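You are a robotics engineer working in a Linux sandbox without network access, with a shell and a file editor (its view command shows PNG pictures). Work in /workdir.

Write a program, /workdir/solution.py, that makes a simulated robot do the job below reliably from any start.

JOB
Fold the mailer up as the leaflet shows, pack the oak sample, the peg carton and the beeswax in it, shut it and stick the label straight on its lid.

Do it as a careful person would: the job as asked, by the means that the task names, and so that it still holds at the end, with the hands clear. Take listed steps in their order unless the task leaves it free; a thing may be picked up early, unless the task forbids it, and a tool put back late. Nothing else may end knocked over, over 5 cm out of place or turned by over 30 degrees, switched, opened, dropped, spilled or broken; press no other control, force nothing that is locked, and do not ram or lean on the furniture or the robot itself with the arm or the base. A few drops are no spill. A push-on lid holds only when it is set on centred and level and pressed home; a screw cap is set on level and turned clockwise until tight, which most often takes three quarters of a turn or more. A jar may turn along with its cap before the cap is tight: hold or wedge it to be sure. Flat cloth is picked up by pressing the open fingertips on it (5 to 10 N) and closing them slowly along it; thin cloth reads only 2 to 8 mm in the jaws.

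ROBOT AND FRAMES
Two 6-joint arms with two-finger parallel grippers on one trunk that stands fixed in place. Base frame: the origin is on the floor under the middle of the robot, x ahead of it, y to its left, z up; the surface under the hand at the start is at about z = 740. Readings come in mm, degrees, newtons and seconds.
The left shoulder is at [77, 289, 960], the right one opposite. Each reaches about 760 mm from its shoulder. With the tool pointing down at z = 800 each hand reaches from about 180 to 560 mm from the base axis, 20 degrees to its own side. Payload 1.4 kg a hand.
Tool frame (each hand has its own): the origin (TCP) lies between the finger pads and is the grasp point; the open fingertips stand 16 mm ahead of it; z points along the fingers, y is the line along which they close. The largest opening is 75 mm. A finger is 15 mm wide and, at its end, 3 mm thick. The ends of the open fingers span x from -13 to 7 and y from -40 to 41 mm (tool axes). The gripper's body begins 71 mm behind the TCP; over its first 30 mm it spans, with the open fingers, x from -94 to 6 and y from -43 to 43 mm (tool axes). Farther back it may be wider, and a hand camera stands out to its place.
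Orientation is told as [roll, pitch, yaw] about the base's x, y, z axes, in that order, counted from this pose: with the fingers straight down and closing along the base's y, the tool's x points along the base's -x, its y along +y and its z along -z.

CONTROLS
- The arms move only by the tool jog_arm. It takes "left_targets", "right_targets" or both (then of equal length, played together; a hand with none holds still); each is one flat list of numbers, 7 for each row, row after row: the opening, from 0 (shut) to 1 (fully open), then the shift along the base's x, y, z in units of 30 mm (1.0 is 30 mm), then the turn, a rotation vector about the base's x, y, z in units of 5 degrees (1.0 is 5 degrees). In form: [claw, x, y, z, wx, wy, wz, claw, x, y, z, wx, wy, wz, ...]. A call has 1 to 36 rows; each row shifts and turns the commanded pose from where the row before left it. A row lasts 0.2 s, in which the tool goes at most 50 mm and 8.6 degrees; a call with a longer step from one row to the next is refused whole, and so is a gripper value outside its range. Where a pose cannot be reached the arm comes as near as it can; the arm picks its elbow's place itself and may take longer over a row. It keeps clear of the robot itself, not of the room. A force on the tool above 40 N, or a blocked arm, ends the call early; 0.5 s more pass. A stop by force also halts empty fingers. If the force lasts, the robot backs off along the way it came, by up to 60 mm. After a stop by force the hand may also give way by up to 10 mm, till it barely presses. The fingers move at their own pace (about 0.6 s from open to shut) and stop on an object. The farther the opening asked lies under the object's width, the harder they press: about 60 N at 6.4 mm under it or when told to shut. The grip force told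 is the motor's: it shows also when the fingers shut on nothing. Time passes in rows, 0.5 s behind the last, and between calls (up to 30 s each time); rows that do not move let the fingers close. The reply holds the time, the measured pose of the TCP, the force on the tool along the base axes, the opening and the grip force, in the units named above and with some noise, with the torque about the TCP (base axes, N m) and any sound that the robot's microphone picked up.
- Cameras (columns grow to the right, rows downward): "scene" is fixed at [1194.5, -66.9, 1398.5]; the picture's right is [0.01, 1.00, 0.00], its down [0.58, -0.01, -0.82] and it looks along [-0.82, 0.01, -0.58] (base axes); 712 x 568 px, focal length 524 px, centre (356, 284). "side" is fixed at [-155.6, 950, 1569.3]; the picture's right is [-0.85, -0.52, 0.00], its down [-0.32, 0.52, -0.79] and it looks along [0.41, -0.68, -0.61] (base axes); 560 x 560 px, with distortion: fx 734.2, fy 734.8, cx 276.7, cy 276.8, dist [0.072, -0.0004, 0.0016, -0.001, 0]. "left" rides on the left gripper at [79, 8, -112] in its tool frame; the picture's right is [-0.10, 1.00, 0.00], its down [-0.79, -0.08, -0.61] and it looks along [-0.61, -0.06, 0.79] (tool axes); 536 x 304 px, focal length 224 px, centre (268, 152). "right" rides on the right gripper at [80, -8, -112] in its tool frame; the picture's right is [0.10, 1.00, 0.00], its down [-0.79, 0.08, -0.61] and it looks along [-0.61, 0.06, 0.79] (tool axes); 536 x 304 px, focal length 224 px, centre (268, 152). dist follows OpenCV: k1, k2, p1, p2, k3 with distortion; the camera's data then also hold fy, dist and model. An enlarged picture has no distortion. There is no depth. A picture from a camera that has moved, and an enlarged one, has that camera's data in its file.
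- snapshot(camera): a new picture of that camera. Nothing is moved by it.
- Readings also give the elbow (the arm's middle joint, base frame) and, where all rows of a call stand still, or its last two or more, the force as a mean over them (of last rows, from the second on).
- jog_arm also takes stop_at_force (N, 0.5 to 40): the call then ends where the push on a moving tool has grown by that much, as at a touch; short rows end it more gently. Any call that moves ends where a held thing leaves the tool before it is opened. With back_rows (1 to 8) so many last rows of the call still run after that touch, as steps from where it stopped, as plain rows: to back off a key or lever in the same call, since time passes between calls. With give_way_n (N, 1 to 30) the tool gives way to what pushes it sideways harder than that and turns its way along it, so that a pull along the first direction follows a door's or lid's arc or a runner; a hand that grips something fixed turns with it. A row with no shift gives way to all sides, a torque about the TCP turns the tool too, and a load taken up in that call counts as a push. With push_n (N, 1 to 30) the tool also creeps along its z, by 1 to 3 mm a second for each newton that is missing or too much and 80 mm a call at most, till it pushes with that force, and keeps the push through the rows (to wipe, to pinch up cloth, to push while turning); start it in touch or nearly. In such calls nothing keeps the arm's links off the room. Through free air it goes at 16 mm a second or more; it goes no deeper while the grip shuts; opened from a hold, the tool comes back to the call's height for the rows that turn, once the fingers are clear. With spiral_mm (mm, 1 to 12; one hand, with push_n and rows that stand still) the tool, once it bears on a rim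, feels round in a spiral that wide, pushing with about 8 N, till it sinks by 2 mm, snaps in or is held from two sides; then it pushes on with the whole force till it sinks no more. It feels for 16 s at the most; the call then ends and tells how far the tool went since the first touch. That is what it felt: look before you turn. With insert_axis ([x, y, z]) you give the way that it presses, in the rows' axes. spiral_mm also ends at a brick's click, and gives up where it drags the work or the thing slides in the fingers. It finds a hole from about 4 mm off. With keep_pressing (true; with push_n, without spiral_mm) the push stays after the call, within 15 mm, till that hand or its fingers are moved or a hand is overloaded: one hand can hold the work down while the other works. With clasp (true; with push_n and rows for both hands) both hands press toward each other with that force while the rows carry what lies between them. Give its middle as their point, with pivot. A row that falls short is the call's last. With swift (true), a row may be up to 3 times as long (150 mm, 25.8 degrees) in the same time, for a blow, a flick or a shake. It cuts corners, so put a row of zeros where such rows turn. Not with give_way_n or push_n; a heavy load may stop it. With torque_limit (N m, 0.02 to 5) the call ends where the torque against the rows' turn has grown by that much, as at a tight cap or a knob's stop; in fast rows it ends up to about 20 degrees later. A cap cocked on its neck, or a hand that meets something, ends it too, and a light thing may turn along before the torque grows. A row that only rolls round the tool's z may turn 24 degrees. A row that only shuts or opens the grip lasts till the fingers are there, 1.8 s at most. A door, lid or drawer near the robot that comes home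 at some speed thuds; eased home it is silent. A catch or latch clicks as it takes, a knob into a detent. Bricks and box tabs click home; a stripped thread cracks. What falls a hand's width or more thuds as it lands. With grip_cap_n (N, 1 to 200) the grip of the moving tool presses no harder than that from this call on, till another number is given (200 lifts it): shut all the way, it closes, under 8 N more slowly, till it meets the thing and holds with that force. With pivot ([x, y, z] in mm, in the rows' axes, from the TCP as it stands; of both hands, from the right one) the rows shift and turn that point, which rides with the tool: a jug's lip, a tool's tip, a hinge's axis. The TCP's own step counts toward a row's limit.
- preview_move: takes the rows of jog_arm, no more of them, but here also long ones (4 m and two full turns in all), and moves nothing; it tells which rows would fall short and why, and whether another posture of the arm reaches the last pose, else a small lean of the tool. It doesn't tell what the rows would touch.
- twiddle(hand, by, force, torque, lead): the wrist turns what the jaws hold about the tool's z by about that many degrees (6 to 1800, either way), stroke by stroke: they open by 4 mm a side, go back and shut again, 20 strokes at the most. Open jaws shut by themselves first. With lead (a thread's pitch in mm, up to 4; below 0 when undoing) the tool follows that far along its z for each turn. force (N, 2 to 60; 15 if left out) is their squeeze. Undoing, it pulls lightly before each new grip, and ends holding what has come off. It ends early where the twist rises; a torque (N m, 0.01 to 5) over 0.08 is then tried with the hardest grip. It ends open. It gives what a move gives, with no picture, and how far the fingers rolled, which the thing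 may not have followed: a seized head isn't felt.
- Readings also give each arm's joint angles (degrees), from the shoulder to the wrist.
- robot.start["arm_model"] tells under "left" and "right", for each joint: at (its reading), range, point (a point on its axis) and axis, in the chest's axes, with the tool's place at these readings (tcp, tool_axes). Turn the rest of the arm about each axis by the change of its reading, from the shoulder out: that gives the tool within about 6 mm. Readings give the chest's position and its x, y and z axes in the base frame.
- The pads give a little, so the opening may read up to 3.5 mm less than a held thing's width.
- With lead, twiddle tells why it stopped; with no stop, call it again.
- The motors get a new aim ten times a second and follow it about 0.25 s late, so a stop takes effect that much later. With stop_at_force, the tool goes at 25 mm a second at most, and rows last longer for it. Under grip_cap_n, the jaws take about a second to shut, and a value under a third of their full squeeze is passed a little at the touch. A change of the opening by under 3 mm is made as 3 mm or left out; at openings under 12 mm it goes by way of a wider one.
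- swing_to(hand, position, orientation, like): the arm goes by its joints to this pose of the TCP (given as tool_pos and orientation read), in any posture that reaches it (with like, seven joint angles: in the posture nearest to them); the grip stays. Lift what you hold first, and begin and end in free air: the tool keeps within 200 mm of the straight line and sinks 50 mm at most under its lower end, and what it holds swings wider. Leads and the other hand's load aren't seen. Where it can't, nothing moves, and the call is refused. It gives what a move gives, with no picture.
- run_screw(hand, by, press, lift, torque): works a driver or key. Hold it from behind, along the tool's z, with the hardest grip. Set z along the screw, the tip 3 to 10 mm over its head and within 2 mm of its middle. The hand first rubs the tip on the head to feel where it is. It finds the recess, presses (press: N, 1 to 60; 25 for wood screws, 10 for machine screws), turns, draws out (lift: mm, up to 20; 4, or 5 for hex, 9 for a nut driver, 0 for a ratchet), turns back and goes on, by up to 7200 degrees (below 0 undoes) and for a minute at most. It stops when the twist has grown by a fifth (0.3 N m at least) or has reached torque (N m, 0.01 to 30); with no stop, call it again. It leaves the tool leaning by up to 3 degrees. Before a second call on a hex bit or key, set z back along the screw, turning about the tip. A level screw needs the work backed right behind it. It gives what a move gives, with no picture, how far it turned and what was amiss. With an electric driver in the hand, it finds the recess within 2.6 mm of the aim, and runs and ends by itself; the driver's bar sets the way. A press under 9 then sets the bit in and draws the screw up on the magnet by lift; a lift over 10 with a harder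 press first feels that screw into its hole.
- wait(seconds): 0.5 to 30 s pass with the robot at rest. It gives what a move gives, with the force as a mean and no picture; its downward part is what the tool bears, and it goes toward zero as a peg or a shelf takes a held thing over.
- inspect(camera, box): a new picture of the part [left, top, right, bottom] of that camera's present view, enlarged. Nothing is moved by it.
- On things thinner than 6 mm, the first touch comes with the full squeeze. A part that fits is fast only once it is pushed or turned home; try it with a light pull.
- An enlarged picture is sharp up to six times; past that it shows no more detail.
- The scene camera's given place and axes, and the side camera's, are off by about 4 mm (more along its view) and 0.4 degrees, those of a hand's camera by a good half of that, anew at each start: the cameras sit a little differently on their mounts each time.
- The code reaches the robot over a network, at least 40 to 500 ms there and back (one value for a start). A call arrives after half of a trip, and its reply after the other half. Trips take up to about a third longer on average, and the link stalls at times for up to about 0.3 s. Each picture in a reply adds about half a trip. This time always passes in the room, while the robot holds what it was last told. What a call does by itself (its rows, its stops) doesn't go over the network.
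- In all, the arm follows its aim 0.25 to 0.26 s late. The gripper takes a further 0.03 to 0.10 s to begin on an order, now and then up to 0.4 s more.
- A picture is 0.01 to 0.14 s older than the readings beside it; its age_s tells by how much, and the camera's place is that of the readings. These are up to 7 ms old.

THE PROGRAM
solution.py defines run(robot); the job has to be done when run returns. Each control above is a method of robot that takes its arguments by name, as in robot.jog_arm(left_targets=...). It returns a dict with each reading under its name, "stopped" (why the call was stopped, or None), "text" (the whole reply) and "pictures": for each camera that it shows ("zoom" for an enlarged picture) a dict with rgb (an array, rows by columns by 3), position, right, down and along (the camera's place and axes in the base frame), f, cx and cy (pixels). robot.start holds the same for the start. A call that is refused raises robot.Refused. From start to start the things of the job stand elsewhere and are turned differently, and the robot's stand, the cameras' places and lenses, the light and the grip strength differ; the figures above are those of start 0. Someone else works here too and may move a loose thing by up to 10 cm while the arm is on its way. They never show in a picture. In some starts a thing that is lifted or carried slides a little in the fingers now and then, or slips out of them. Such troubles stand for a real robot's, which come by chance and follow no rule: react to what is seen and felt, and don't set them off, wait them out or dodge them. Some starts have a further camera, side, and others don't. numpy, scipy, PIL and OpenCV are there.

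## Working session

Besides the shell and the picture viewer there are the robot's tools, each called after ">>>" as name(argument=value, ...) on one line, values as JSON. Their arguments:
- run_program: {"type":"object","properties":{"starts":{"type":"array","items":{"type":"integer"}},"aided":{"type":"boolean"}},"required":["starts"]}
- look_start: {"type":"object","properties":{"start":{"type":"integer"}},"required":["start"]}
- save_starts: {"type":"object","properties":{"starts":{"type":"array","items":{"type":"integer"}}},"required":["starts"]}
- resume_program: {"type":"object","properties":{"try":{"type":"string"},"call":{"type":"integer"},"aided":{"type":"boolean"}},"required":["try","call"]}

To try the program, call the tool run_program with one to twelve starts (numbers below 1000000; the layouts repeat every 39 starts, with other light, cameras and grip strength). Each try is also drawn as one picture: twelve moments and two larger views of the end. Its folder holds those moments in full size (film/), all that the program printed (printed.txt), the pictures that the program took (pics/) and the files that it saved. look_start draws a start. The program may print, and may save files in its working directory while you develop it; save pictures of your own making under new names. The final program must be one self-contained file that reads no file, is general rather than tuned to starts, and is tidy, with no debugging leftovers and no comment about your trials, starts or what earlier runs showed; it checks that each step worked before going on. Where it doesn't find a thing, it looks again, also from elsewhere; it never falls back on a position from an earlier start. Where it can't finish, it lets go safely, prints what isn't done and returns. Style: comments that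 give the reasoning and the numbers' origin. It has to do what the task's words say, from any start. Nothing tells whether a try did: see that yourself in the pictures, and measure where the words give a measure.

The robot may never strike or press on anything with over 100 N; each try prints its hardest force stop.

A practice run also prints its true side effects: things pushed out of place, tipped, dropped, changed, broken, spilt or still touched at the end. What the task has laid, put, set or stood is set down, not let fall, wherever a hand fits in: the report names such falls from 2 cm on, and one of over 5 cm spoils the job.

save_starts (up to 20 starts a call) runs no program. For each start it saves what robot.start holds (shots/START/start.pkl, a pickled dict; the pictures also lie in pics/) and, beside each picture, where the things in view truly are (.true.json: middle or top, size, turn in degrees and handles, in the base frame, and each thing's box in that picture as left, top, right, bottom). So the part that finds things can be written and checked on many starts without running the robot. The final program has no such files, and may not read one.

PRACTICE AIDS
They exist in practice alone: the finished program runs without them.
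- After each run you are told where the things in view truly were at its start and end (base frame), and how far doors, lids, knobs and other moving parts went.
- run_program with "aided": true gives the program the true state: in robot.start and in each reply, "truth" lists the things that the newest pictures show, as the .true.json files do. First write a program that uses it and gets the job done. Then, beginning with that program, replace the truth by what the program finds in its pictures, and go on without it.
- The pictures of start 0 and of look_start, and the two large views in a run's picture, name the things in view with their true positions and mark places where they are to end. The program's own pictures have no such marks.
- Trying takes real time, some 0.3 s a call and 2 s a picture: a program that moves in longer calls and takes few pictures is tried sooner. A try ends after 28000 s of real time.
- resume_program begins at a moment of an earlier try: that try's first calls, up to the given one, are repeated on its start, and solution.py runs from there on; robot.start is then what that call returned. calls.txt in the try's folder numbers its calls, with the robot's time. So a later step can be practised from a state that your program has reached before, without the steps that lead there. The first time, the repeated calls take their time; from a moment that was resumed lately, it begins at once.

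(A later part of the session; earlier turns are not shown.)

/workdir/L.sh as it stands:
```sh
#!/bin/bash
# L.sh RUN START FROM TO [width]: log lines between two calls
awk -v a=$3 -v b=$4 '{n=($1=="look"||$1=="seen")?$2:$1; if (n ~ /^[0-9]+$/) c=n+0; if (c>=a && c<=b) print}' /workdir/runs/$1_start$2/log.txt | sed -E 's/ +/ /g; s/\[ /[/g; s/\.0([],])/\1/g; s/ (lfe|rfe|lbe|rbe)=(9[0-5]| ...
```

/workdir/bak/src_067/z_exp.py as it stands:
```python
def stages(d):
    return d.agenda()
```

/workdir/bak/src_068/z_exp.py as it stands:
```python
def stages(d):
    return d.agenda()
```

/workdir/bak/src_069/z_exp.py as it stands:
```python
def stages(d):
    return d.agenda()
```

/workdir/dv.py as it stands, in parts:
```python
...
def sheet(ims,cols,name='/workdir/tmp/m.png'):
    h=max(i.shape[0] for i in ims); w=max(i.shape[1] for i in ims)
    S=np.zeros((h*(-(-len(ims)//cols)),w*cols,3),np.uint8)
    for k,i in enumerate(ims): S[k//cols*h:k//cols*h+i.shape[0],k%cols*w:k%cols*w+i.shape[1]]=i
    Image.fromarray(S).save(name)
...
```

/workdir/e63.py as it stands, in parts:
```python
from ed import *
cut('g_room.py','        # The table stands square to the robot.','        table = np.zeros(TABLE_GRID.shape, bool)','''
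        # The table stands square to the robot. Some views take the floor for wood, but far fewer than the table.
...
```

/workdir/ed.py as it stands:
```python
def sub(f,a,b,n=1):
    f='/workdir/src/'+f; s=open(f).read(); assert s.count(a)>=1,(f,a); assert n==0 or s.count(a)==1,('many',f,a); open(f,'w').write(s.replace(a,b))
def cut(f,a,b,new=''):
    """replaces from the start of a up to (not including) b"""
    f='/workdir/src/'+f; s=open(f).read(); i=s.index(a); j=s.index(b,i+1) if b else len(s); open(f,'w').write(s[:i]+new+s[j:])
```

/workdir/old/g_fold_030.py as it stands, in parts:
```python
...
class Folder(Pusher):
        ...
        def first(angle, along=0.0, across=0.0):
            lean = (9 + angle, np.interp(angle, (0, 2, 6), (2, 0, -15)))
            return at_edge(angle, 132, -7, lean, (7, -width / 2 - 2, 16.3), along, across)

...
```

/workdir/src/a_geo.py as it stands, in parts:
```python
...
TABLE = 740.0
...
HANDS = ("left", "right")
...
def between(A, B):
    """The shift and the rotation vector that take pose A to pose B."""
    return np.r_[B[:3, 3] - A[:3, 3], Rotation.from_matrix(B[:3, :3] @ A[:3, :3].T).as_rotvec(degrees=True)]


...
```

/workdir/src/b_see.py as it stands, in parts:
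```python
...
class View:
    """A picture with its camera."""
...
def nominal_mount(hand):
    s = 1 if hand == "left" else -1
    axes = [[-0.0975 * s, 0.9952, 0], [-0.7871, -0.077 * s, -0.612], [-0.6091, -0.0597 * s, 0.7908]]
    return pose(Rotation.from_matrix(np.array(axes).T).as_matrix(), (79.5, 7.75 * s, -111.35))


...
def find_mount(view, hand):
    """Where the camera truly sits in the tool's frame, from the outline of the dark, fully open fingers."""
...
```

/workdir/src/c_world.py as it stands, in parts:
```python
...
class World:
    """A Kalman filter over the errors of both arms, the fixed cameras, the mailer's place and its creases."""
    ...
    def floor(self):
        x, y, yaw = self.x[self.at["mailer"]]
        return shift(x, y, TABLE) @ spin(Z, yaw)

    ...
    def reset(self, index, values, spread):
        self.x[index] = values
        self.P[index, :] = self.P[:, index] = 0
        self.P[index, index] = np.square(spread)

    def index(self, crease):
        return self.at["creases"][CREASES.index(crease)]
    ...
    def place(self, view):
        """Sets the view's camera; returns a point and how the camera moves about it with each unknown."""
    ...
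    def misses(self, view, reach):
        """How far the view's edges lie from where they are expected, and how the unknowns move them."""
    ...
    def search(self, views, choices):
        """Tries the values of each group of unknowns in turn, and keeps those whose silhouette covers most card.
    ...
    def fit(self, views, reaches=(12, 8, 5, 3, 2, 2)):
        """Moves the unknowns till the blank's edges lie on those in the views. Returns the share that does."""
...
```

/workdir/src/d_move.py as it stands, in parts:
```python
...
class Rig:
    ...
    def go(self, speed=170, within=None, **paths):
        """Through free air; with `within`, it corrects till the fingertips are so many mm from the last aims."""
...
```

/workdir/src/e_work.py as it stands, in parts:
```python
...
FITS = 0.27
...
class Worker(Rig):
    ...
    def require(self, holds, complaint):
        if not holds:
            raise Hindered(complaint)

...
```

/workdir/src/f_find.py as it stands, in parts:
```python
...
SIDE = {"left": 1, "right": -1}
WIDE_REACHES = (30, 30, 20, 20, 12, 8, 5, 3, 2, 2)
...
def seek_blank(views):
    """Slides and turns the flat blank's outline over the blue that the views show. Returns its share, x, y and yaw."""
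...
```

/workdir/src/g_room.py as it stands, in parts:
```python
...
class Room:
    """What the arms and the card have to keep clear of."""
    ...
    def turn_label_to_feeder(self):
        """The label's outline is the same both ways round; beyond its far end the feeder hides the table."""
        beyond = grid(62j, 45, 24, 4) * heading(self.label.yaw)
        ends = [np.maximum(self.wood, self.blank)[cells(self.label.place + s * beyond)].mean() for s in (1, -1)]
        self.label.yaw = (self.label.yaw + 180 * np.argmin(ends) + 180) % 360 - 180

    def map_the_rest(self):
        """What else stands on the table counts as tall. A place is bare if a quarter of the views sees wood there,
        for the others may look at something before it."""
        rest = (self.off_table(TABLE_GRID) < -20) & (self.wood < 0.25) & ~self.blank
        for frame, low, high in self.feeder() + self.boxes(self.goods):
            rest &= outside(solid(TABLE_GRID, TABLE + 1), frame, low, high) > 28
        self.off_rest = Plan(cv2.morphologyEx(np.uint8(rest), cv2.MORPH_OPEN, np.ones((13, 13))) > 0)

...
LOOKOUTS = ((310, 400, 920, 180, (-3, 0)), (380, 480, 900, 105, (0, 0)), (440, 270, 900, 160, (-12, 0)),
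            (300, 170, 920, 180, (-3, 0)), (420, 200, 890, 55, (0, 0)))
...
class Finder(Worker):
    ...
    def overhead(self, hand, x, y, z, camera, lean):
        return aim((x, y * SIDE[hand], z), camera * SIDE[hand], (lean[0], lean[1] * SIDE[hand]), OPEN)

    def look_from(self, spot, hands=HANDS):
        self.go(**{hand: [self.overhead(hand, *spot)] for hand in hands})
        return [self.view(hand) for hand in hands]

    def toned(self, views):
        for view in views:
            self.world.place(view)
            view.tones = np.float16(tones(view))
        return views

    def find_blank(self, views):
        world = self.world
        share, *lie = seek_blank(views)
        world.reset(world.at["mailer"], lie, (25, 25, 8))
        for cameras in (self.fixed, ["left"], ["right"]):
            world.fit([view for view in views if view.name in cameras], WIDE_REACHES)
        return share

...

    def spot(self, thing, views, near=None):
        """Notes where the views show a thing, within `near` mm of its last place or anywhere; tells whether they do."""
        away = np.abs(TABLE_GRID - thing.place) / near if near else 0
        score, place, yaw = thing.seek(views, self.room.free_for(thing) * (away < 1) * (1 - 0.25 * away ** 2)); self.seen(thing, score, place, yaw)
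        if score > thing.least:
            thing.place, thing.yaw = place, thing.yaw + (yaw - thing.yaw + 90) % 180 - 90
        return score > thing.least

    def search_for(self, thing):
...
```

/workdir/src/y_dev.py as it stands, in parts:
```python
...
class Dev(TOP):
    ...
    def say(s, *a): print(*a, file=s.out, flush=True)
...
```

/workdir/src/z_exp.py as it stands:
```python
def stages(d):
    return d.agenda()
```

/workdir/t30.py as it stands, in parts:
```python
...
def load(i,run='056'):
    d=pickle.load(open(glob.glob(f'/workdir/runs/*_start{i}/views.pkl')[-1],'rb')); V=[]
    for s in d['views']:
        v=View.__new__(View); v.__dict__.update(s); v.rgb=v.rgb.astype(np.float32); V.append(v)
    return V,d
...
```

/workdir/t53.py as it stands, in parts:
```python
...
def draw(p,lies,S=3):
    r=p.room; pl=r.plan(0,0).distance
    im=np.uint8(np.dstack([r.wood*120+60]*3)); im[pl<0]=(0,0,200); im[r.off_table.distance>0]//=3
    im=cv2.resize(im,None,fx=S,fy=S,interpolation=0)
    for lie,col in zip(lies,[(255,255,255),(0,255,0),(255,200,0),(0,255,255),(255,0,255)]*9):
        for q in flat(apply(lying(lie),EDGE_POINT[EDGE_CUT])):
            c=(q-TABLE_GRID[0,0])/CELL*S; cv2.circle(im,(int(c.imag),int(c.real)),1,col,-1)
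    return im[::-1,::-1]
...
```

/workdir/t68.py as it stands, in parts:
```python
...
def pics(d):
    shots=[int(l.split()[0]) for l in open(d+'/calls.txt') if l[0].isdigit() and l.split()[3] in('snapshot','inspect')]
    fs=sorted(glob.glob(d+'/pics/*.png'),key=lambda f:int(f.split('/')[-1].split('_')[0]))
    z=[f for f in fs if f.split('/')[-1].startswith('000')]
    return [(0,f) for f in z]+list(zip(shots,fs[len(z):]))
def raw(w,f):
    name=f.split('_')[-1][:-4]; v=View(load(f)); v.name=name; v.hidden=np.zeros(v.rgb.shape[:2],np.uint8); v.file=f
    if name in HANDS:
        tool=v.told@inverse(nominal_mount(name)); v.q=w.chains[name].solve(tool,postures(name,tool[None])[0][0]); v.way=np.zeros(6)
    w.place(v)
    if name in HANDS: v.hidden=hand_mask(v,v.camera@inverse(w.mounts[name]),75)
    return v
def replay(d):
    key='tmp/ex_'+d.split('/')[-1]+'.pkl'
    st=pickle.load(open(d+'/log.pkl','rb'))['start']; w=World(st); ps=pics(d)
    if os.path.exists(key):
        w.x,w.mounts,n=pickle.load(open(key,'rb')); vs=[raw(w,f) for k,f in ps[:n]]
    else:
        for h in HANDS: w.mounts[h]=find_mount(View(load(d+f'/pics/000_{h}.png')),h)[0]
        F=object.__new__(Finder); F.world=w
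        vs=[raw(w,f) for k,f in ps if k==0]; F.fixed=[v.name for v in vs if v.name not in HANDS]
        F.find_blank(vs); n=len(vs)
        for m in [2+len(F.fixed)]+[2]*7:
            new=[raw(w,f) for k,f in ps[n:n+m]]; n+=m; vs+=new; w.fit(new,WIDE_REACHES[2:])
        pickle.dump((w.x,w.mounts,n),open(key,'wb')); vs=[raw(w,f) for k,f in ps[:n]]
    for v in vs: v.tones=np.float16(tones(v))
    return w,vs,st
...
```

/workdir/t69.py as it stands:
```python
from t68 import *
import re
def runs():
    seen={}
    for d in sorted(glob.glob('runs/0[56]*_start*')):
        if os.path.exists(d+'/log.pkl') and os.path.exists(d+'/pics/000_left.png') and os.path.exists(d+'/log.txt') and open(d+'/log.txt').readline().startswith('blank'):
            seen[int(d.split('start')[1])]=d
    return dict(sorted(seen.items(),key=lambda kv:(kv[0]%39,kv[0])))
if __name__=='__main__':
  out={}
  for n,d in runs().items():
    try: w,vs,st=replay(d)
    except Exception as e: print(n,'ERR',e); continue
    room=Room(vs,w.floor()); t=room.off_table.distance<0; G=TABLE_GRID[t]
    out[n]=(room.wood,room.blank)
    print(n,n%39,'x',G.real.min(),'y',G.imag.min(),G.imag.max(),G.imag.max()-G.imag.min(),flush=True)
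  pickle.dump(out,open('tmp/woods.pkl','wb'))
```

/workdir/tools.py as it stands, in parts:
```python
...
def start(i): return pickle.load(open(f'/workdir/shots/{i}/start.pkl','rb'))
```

View /workdir/tmp/m2.png

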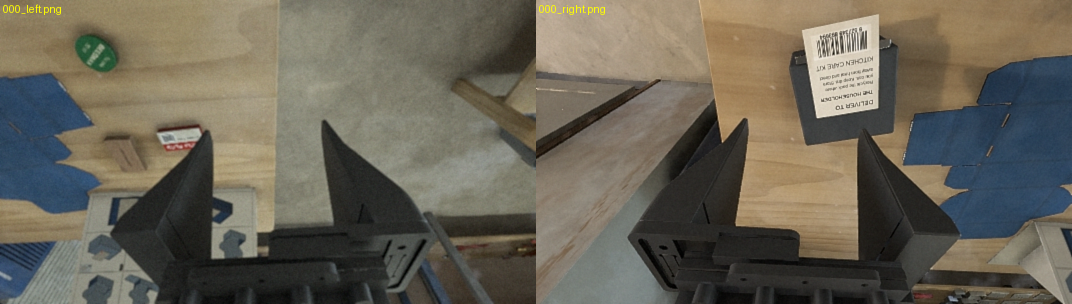

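```bash
cd /workdir; cat > t74.py <<'EOF'
from t69 import *
def share(w,v):
    e,J,m,f=w.misses(v,3); return f'{v.name[0]}{(f&(np.abs(m)<1.2)).sum()}/{len(m)}'
def replay2(d,say=print):
    st=pickle.load(open(d+'/log.pkl','rb'))['start']; w=World(st); ps=pics(d)
    for h in HANDS:
        w.mounts[h],q=find_mount(View(load(d+f'/pics/000_{h}.png')),h); say(h,'mount',round(q,2),between(nominal_mount(h),w.mounts[h]))
    F=object.__new__(Finder); F.world=w
    vs=[raw(w,f) for k,f in ps if k==0]; F.fixed=[v.name for v in vs if v.name not in HANDS]
    F.find_blank(vs); n=len(vs); say([share(w,v) for v in vs],w.x[w.at['left','joints']],w.x[w.at['left','base']])
    for m in [2+len(F.fixed)]+[2]*7:
        new=[raw(w,f) for k,f in ps[n:n+m]]; n+=m; vs+=new; w.fit(new,WIDE_REACHES[2:]); say([share(w,v) for v in new],w.x[w.at['left','joints']],w.x[w.at['left','base']])
    return w,vs
if __name__=='__main__':
    w,vs=replay2('runs/'+sys.argv[1]); sheet([draw(w,v,2,1) for v in vs if v.name==sys.argv[2]],3)
EOF
python3 t74.py 070_start121 left
```

```text
left mount 0.98 [ 1.74  1.92  0.12  0.02  0.04 -0.02]
right mount 0.9 [ 0.57 -0.42  0.27  0.06 -0.02 -0.04]
['s265/438', 'l12/228', 'r179/205', 's366/435'] [ 0.08 -0.15 -0.08 -0.26  1.21  0.62] [ 1.01 -2.79  0.07  0.13  0.04 -0.04]
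['l2/194', 'r173/205', 's206/436', 's365/435'] [ 0.06 -0.12 -0.09 -0.31  1.24  0.54] [ 0.87 -2.13  0.01  0.1   0.04 -0.03]
['l0/0', 'r85/101'] [ 0.06 -0.12 -0.09 -0.3   1.24  0.54] [ 0.89 -2.17  0.03  0.1   0.04 -0.03]
['l1/179', 'r201/221'] [ 0.01 -0.09 -0.08 -0.26  1.21  0.47] [ 1.33 -2.08  0.18  0.14  0.04 -0.01]
['l10/229', 'r270/304'] [-0.67 -0.5  -0.02  0.15  2.43 -0.56] [ 5.21 -5.54  5.34 -0.43 -0.43  0.32]
['l29/250', 'r181/192'] [-0.74 -0.42 -0.02  0.22  2.6  -0.39] [ 3.73 -6.82  4.63 -0.36 -0.79  0.36]
['l18/325', 'r254/321'] [-0.72 -0.38 -0.06  0.2   2.6  -0.35] [ 3.5  -6.77  4.72 -0.36 -0.78  0.34]
['l12/231', 'r228/244'] [-0.55 -0.45  0.03  0.18  2.71 -0.19] [ 3.78 -5.97  4.51 -0.42 -0.82  0.25]
['l10/334', 'r193/272'] [-0.55 -0.45  0.03  0.21  2.72 -0.16] [ 3.95 -5.9   4.43 -0.44 -0.81  0.25]
```

View /workdir/tmp/m.png

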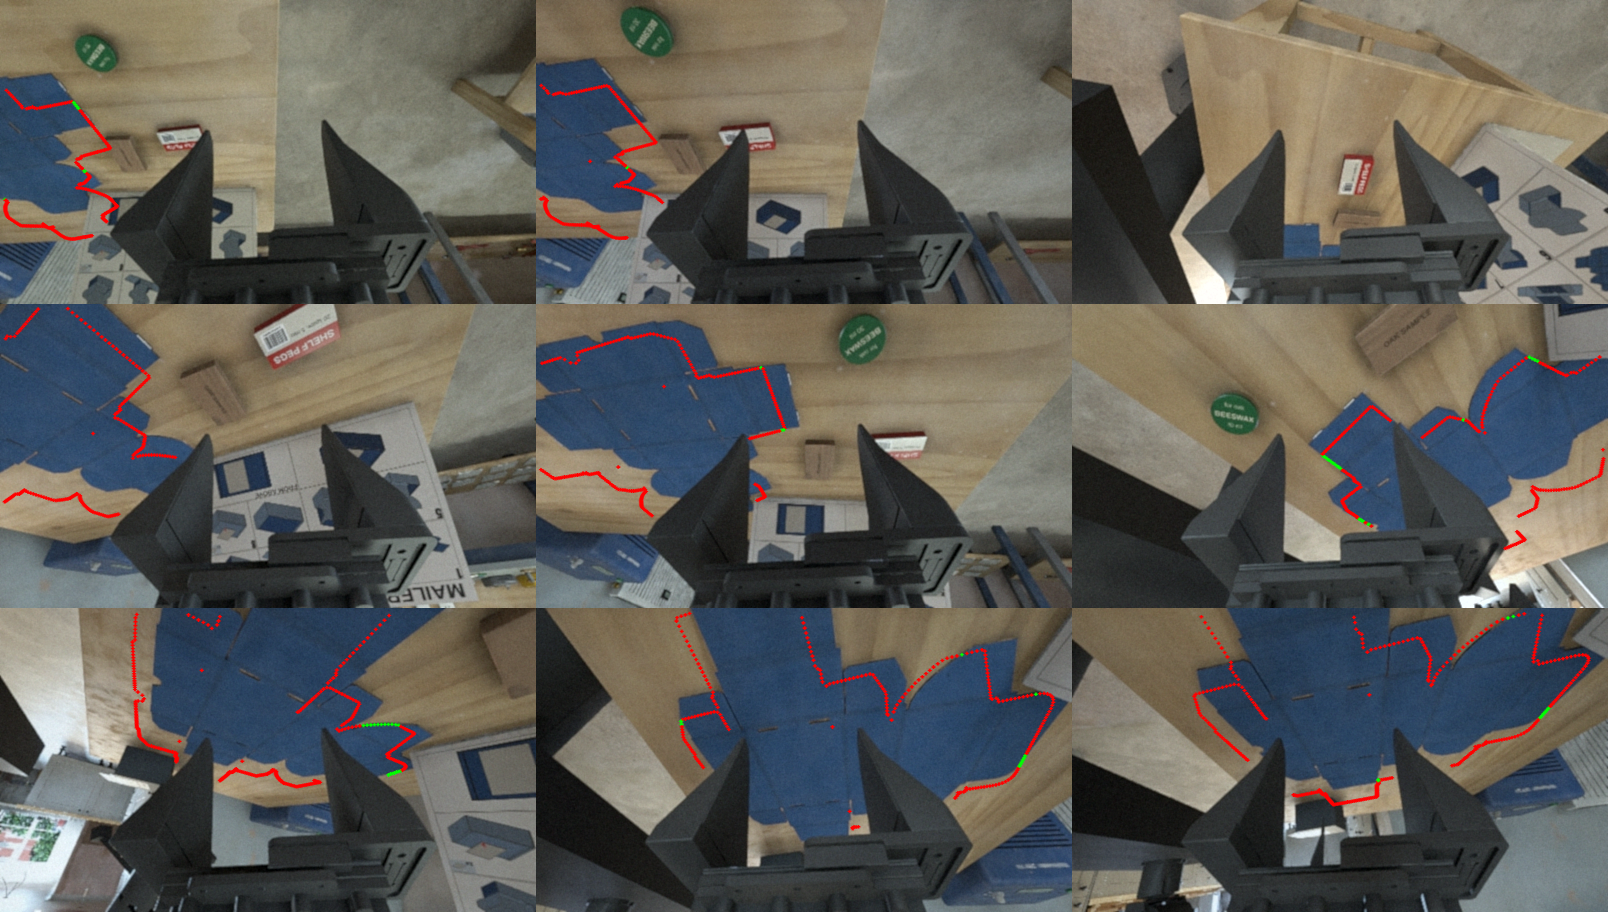

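```bash
cd /workdir; cat > e.py <<'EOF'
from ed import *
sub('c_world.py','''            self.x[index] = values
            frames = self.frames()
''','''            self.x[index] = values
            frames = self.frames()
            for view in views:
                self.place(view)
''')
cut('g_room.py','    def find_blank(self, views):','    def spot(self','''    def learn_from(self, views):
        """Fits the cameras to the flat blank one by one, and undoes what doesn't fit. At first a wrist may be off by
        7 degrees, which is farther than edges are sought; then the silhouette has to be matched first."""
        world = self.world
        for view in sorted(views, key=lambda view: view.name in HANDS):
            before = world.x.copy(), world.P.copy()
            tries = [(FITS, *before)]
            for joints in ([], world.at.get((view.name, "joints"), [])[3:]):
                world.x, world.P = before[0].copy(), before[1].copy()
                world.search([view], [([k], world.x[k] + np.linspace(-9, 9, 13)[:, None]) for k in joints])
                good, sought = world.fit([view], WIDE_REACHES)
                tries.append((good / max(sought, 60), world.x, world.P))
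                if tries[-1][0] > 0.6:
                    break
            _, world.x, world.P = max(tries, key=lambda tried: tried[0]); self.say('learnt', view.name, [round(t[0], 2) for t in tries[1:]], sought)

    def find_blank(self, views):
        share, *lie = seek_blank(views)
        self.world.reset(self.world.at["mailer"], lie, (25, 25, 8))
        self.learn_from(views)
        return share

    def explore(self):
        """Finds the blank, learns on it how the arms and cameras err, and then maps the table."""
        world, views = self.world, [self.view(name, picture) for name, picture in self.robot.start["pictures"].items()]
        share = self.find_blank(views); self.say('blank', share)
        for spot in LOOKOUTS:
            new = self.look_from(spot) + [self.view(name) for name in self.fixed if spot is LOOKOUTS[0]]
            views += new
            if share < 0.2:
                share = self.find_blank(new)
            else:
                self.learn_from(new)
        self.require(share >= 0.2, "the blank was not found")
        x, y = np.clip(world.floor()[:2, 3], (330, -70), (430, 50))
        for u, v, z, camera, lean in ((130, -30, 110, 130, (-12, 25)), (130, 20, 110, 90, (0, 5)), (120, 0, 100, 90, (-5, 22))):
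            self.go(**{hand: [self.overhead(hand, x + v, u + y * SIDE[hand], TABLE + z, camera, lean)] for hand in HANDS})
            views += [self.view(hand) for hand in HANDS]
            self.learn_from(views[-2:])
        room = self.room = Room(self.toned(views), world.floor())
        for thing in room.goods[::-1] + [room.label]:
            if not self.spot(thing, views):
                self.search_for(thing)
        room.turn_label_to_feeder()
        room.map_the_rest()

''')
EOF
python3 e.py; cat > t75.py <<'EOF'
from t69 import *
def replay3(d):
    st=pickle.load(open(d+'/log.pkl','rb'))['start']; w=World(st); ps=pics(d); out=[]
    for h in HANDS: w.mounts[h],q=find_mount(View(load(d+f'/pics/000_{h}.png')),h)
    F=object.__new__(Finder); F.world=w; F.say=lambda *a: out.append((a[1],a[2],a[3]))
    vs=[raw(w,f) for k,f in ps if k==0]; F.fixed=[v.name for v in vs if v.name not in HANDS]
    F.find_blank(vs); n=len(vs)
    for m in [2+len(F.fixed)]+[2]*7:
        new=[raw(w,f) for k,f in ps[n:n+m]]; n+=m; vs+=new; F.learn_from(new)
    return w,out
R=runs(); R.update({int(d.split('start')[1]):d for d in glob.glob('runs/070*')})
for n,d in R.items():
    if sys.argv[1:] and str(n) not in sys.argv[1:]: continue
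    w,out=replay3(d)
    odd=[f'{k}:{name[:2]}{"/".join(str(int(100*x)) for x in s)}({N})' for k,(name,s,N) in enumerate(out) if N>60 and (s[0]<(0.6 if name in HANDS else 0.3))]
    if odd: print(n,' '.join(odd),flush=True)
EOF
export OMP_NUM_THREADS=1; time python3 t75.py
```

```text
41 19:ri59/59(263) 21:ri59/59(283)
80 21:ri57/57(289)
3 4:sc28/28(459)
82 4:sc28/28(445)
5 21:ri56/56(343)
44 21:ri57/56(340)
83 17:ri57/57(273) 21:ri57/56(335)
6 4:sc28/28(440) 21:ri59/56(269)
48 5:si25/25(432)
91 5:si28/28(440)
14 21:ri55/52(328)
93 19:ri57/57(173) 21:ri45/46(214)
17 5:si27/27(439)
20 21:ri59/59(411)
23 5:si20/20(436) 21:ri59/59(314)
26 5:si27/27(440)
69 0:sc21/21(433) 4:sc17/17(433)
110 5:si25/25(435)
112 21:ri59/56(318)
113 21:ri57/52(234)
114 5:si26/26(427)
116 19:ri59/27(175) 21:ri41/42(215)
128 17:ri56/56(274) 21:ri56/56(340)
117 5:si20/20(437)
123 5:si28/28(439)
122 17:ri56/57(278) 20:le57/57(253) 21:ri55/54(333)
121 2:le5/75(212)
real	3m43.621s
user	3m39.824s
sys	0m1.563s
```

```bash
cd /workdir; cat > e.py <<'EOF'
from ed import *
sub('g_room.py','''            for joints in ([], world.at.get((view.name, "joints"), [])[3:]):
''','''            for joints in [[]] + [world.at[hand, "joints"][3:] for hand in HANDS if hand == view.name]:
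''')
EOF
python3 e.py; ./L.sh 070 126 515 563 260 | awk '!(/look/ && p==$2) {print} {p=$2}' | sed -E 's/ (ro|rt|ri|lo|lt|rwt|lwt|row|low|riw|liw)=[0-9]+//g; s/ li=90//'; grep -H "creased" runs/06[679]*/log.txt runs/070*/log.txt | sed -E 's/runs\///; s/_start/\//; s/\/log.txt:[0-9]+ t=[0-9]+ creased: l//; s/ +/ /g; s/ (rwt|lwt|row|low|riw|liw|llw|rlw|fw|bw|lfe|rfe|lbe|rbe)=[0-9]+//g' | paste - - | cut -c1-220
```

```text
 look 516 226/771 [404. 36.7 -95.7] fr=90 ba=88 li=6 lfe=96 | M=404,39,741,-95,0 fw=89 li=3 bw=90
== raise the lid done at call 517 t=816
522 t=823 pinched: r [124 54 136] err[0 -3 -2] w2.2 g52 F[1 -2 -1] M=404,39,741,-95,0 fw=89
523 t=829 twisted: r [72 22 140] err[1 -1 0] w2.2 g52 F[4 -2 -1] M=404,39,741,-95,0 rlw=104 li=-2
 look 529 253/776 [403.4 35.6 -95.9] fr=90 ba=88 rw=50 lfe=96 | M=404,39,741,-95,0 fw=89 li=-2 bw=89 rlw=53
532 t=844 120: r [69 40 132] err[3 -5 -7] w42.8 g0 F[5 -7 2] M=404,39,741,-95,0 rlw=112
533 t=846 170: r [54 56 128] err[9 -3 -11] w11.5 g2 F[3 -4 1] M=404,39,741,-95,0 rlw=165 li=-2
534 t=848 flat: r [53 58 128] err[9 -4 -10] w6.1 g25 F[3 -4 0] M=404,38,742,-95,0 rlw=172 li=-2
535 t=850 let: r [96 47 139] err[-2 2 0] w49.7 g0 F[-1 2 -2] M=404,38,741,-95,0 rlw=93 li=-5 fw=89
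 look 539 248/735 [403.6 35.9 -95.7] fr=90 ba=88 rw=94 lfe=96 | M=404,38,741,-95,0 fw=89 bw=90 li=-5 rlw=93
== fold the right wing done at call 540 t=854
 look 545 134/417 [402.6 35. -95.4] fr=90 ba=88 rw=94 lfe=96 | M=404,38,741,-95,0 rlw=93
548 t=870 steady: r [97 -25 68] err[4 -7 -5] w0.0 g40 F[5 1 21] M=404,38,741,-95,0 rlw=93 fw=89
552 t=877 pinched: l [-125 63 139] err[-1 -1 1] w2.2 g52 F[0 -2 2] M=404,38,741,-95,0 rlw=93 fw=90
553 t=882 twisted: l [-72 21 141] err[-1 -3 1] w2.2 g52 F[-2 0 1] M=404,38,741,-95,0 llw=105 rlw=93
 look 559 302/771 [404.2 33.2 -94.7] fr=90 ba=88 rw=95 lfe=96 lw=54 | M=404,38,741,-95,0 rlw=93 fw=90 bw=89 li=-2 llw=53
066/20 [-34 99 171] err[4 1 5] w2.2 g55 F[-4 -1 5] M=396,0,742,-85,0 tf=111 li=-36	066/22 [-38 104 171] err[0 0 6] w2.0 g56 F[-1 -1 4] M=386,-9,741,-84,0 tf=111 li=-39
066/23 [-37 103 170] err[1 2 4] w2.1 g50 F[-1 0 4] M=390,10,741,-92,0 tf=113 li=-39	066/24 [-38 100 170] err[ 0 -1 4] w2.1 g58 F[-1 -1 4] M=394,8,741,-90,0 tf=112 li=-37
066/25 [-37 102 171] err[ 1 -2 6] w2.0 g57 F[-3 0 5] M=382,-22,741,-87,0 tf=112 li=-40	066/26 [-36 98 173] err[2 0 6] w2.1 g57 F[-1 0 4] M=392,5,741,-91,0 tf=112 li=-37
066/28 [-35 104 170] err[3 2 5] w1.9 g58 F[-2 -1 5] M=388,-23,742,-89,0 tf=113 li=-39	066/29 [-39 102 170] err[-1 -1 5] w2.1 g60 F[-2 -2 4] M=391,3,741,-91,0 tf=112 li=-40
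066/31 [-39 108 167] err[-1 3 2] w2.1 g56 F[-5 -1 3] M=394,6,742,-89,0 tf=113 li=-41	066/33 [-36 96 172] err[2 1 4] w2.1 g57 F[-2 0 5] M=393,1,741,-91,0 tf=112 li=-36
067/105 [-39 98 172] err[-1 1 5] w2.0 g57 F[-4 0 5] M=390,6,741,-91,0 tf=113 li=-37	067/112 [-36 102 171] err[2 0 5] w2.0 g50 F[-3 -1 5] M=391,-3,741,-92,0 tf=112 li=-38
067/113 [-36 96 176] err[2 1 8] w2.0 g56 F[-2 -2 6] M=409,-3,741,-87,0 tf=110 li=-34	067/114 [-38 102 172] err[0 0 7] w2.1 g53 F[1 0 2] M=384,0,741,-84,0 tf=110 li=-36
067/115 [-36 106 168] err[2 0 3] w2.2 g56 F[-3 0 4] M=391,16,741,-94,0 tf=113 li=-40	067/116 [-37 103 172] err[1 0 6] w2.1 g52 F[-3 0 4] M=412,-19,741,-88,0 tf=111 li=-36
067/83 [-38 102 168] err[0 1 2] w2.1 g54 F[-3 0 4] M=397,7,741,-90,0 tf=114 li=-40	067/86 [-39 104 170] err[-1 2 5] w2.0 g59 F[-4 -1 3] M=392,4,741,-90,0 tf=112 li=-38
067/96 [-38 100 171] err[0 0 5] w2.1 g54 F[-4 -2 6] M=396,8,742,-91,0 tf=113 li=-38	069/55 [-39 101 170] err[-1 3 4] w2.1 g57 F[-2 0 3] M=392,1,741,-92,0 tf=113 li=-38
069/69 [-36 105 170] err[2 1 5] w2.1 g51 F[-3 -2 5] M=396,4,742,-91,0 tf=111 li=-37	069/79 [-37 101 170] err[ 1 -1 5] w2.1 g56 F[-2 -2 5] M=396,3,741,-91,0 tf=113 li=-40
069/80 [-38 108 168] err[0 0 4] w2.0 g59 F[-5 -1 5] M=395,-25,742,-84,0 tf=114 li=-43	069/82 [-37 105 171] err[1 1 6] w2.0 g53 F[-1 0 3] M=390,4,741,-90,0 tf=110 li=-38
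069/88 [-37 107 168] err[1 3 2] w2.0 g57 F[-4 0 5] M=389,3,742,-92,0 tf=114 li=-42	069/89 [-37 105 169] err[1 1 4] w2.0 g50 F[0 0 4] M=388,6,741,-91,0 tf=112 li=-40
069/92 [-38 107 168] err[0 2 3] w2.1 g54 F[-1 0 4] M=395,5,741,-90,0 tf=112 li=-39	069/93 [-35 102 171] err[3 3 5] w2.1 g50 F[-3 -1 5] M=390,2,742,-91,0 tf=113 li=-38
069/95 [-36 103 170] err[2 0 5] w2.1 g53 F[-2 -1 4] M=390,0,741,-83,0 tf=113 li=-40	069/97 [-37 104 171] err[1 2 5] w2.0 g50 F[-2 0 5] M=386,-34,741,-89,0 tf=113 li=-40
070/117 [-38 102 170] err[0 0 4] w2.1 g61 F[-1 -1 4] M=393,3,741,-91,0 tf=112 li=-40	070/119 [-37 101 168] err[ 1 -1 2] w2.2 g60 F[-4 -1 5] M=388,-1,742,-83,0 tf=115 li=-42
070/122 [-38 102 171] err[0 0 5] w2.2 g54 F[-2 0 5] M=391,4,741,-90,0 tf=112 li=-38	070/123 [-37 98 171] err[1 2 5] w2.1 g51 F[-2 -1 5] M=393,3,741,-92,0 tf=112 li=-37
070/124 [-38 98 171] err[0 0 4] w2.2 g57 F[-3 0 3] M=392,4,741,-90,0 tf=113 li=-39	070/126 [-36 111 194] err[ 2 9 28] w2.2 g52 F[0 0 4] M=469,32,749,-95,8 tf=84
070/127 [-39 108 169] err[-1 1 4] w2.1 g57 F[-4 -1 4] M=376,-25,742,-89,0 tf=113 li=-42	070/128 [-37 103 167] err[1 1 1] w2.2 g50 F[-4 -2 5] M=388,3,741,-91,0 tf=114 li=-42
```

```bash
cd /workdir; ls; wc -l src/*.py; cat mk.sh
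```

```text
L.sh
P.sh
S.sh
__pycache__
bak
body.py
bx.sh
caps.py
capsfit.py
ckpt
dv.py
e.py
e62.py
e63.py
e64.py
e65.py
ed.py
fake.py
lg.sh
lib0.py
mk.sh
mont.py
old
ov.py
pics
plan.py
rs.py
runs
sc.py
shots
sl.sh
solution.py
src
start0
t1.py
t10.py
t11.py
t12.py
t13.py
t14.py
t15.py
t16.py
t17.py
t18.py
t19.py
t2.py
t20.py
t21.py
t22.py
t23.py
t24.py
t25.py
t26.py
t27.py
t28.py
t29.py
t3.py
t30.py
t31.py
t32.py
t33.py
t34.py
t35.py
t36.py
t37.py
t38.py
t40.py
t41.py
t42.py
t43.py
t44.py
t45.py
t46.py
t47.py
t48.py
t49.py
t5.py
t50.py
t51.py
t52.py
t53.py
t54.py
t55.py
t56.py
t57.py
t58.py
t59.py
t6.py
t60.py
t61.py
t62.py
t63.py
t64.py
t66.py
t67.py
t68.py
t69.py
t7.py
t70.py
t71.py
t72.py
t73.py
t74.py
t75.py
t8.py
t9.py
tmp
tools.py
z_old.py
z_plain.py
z_prev.py
   215 src/a_geo.py
   211 src/b_see.py
   153 src/c_world.py
   258 src/d_move.py
   165 src/e_work.py
   159 src/f_find.py
   271 src/g_room.py
   136 src/h_carry.py
   115 src/i_push.py
   378 src/j_fold.py
   155 src/k_shut.py
   151 src/l_label.py
    99 src/m_plan.py
   182 src/n_job.py
    98 src/y_dev.py
     2 src/z_exp.py
  2748 total
#!/bin/bash
# usage: mk.sh [experiment file] -> solution.py
cd /workdir; cat src/[a-y]_*.py ${1:-src/z_exp.py} > solution.py; python3 -m py_compile solution.py
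```

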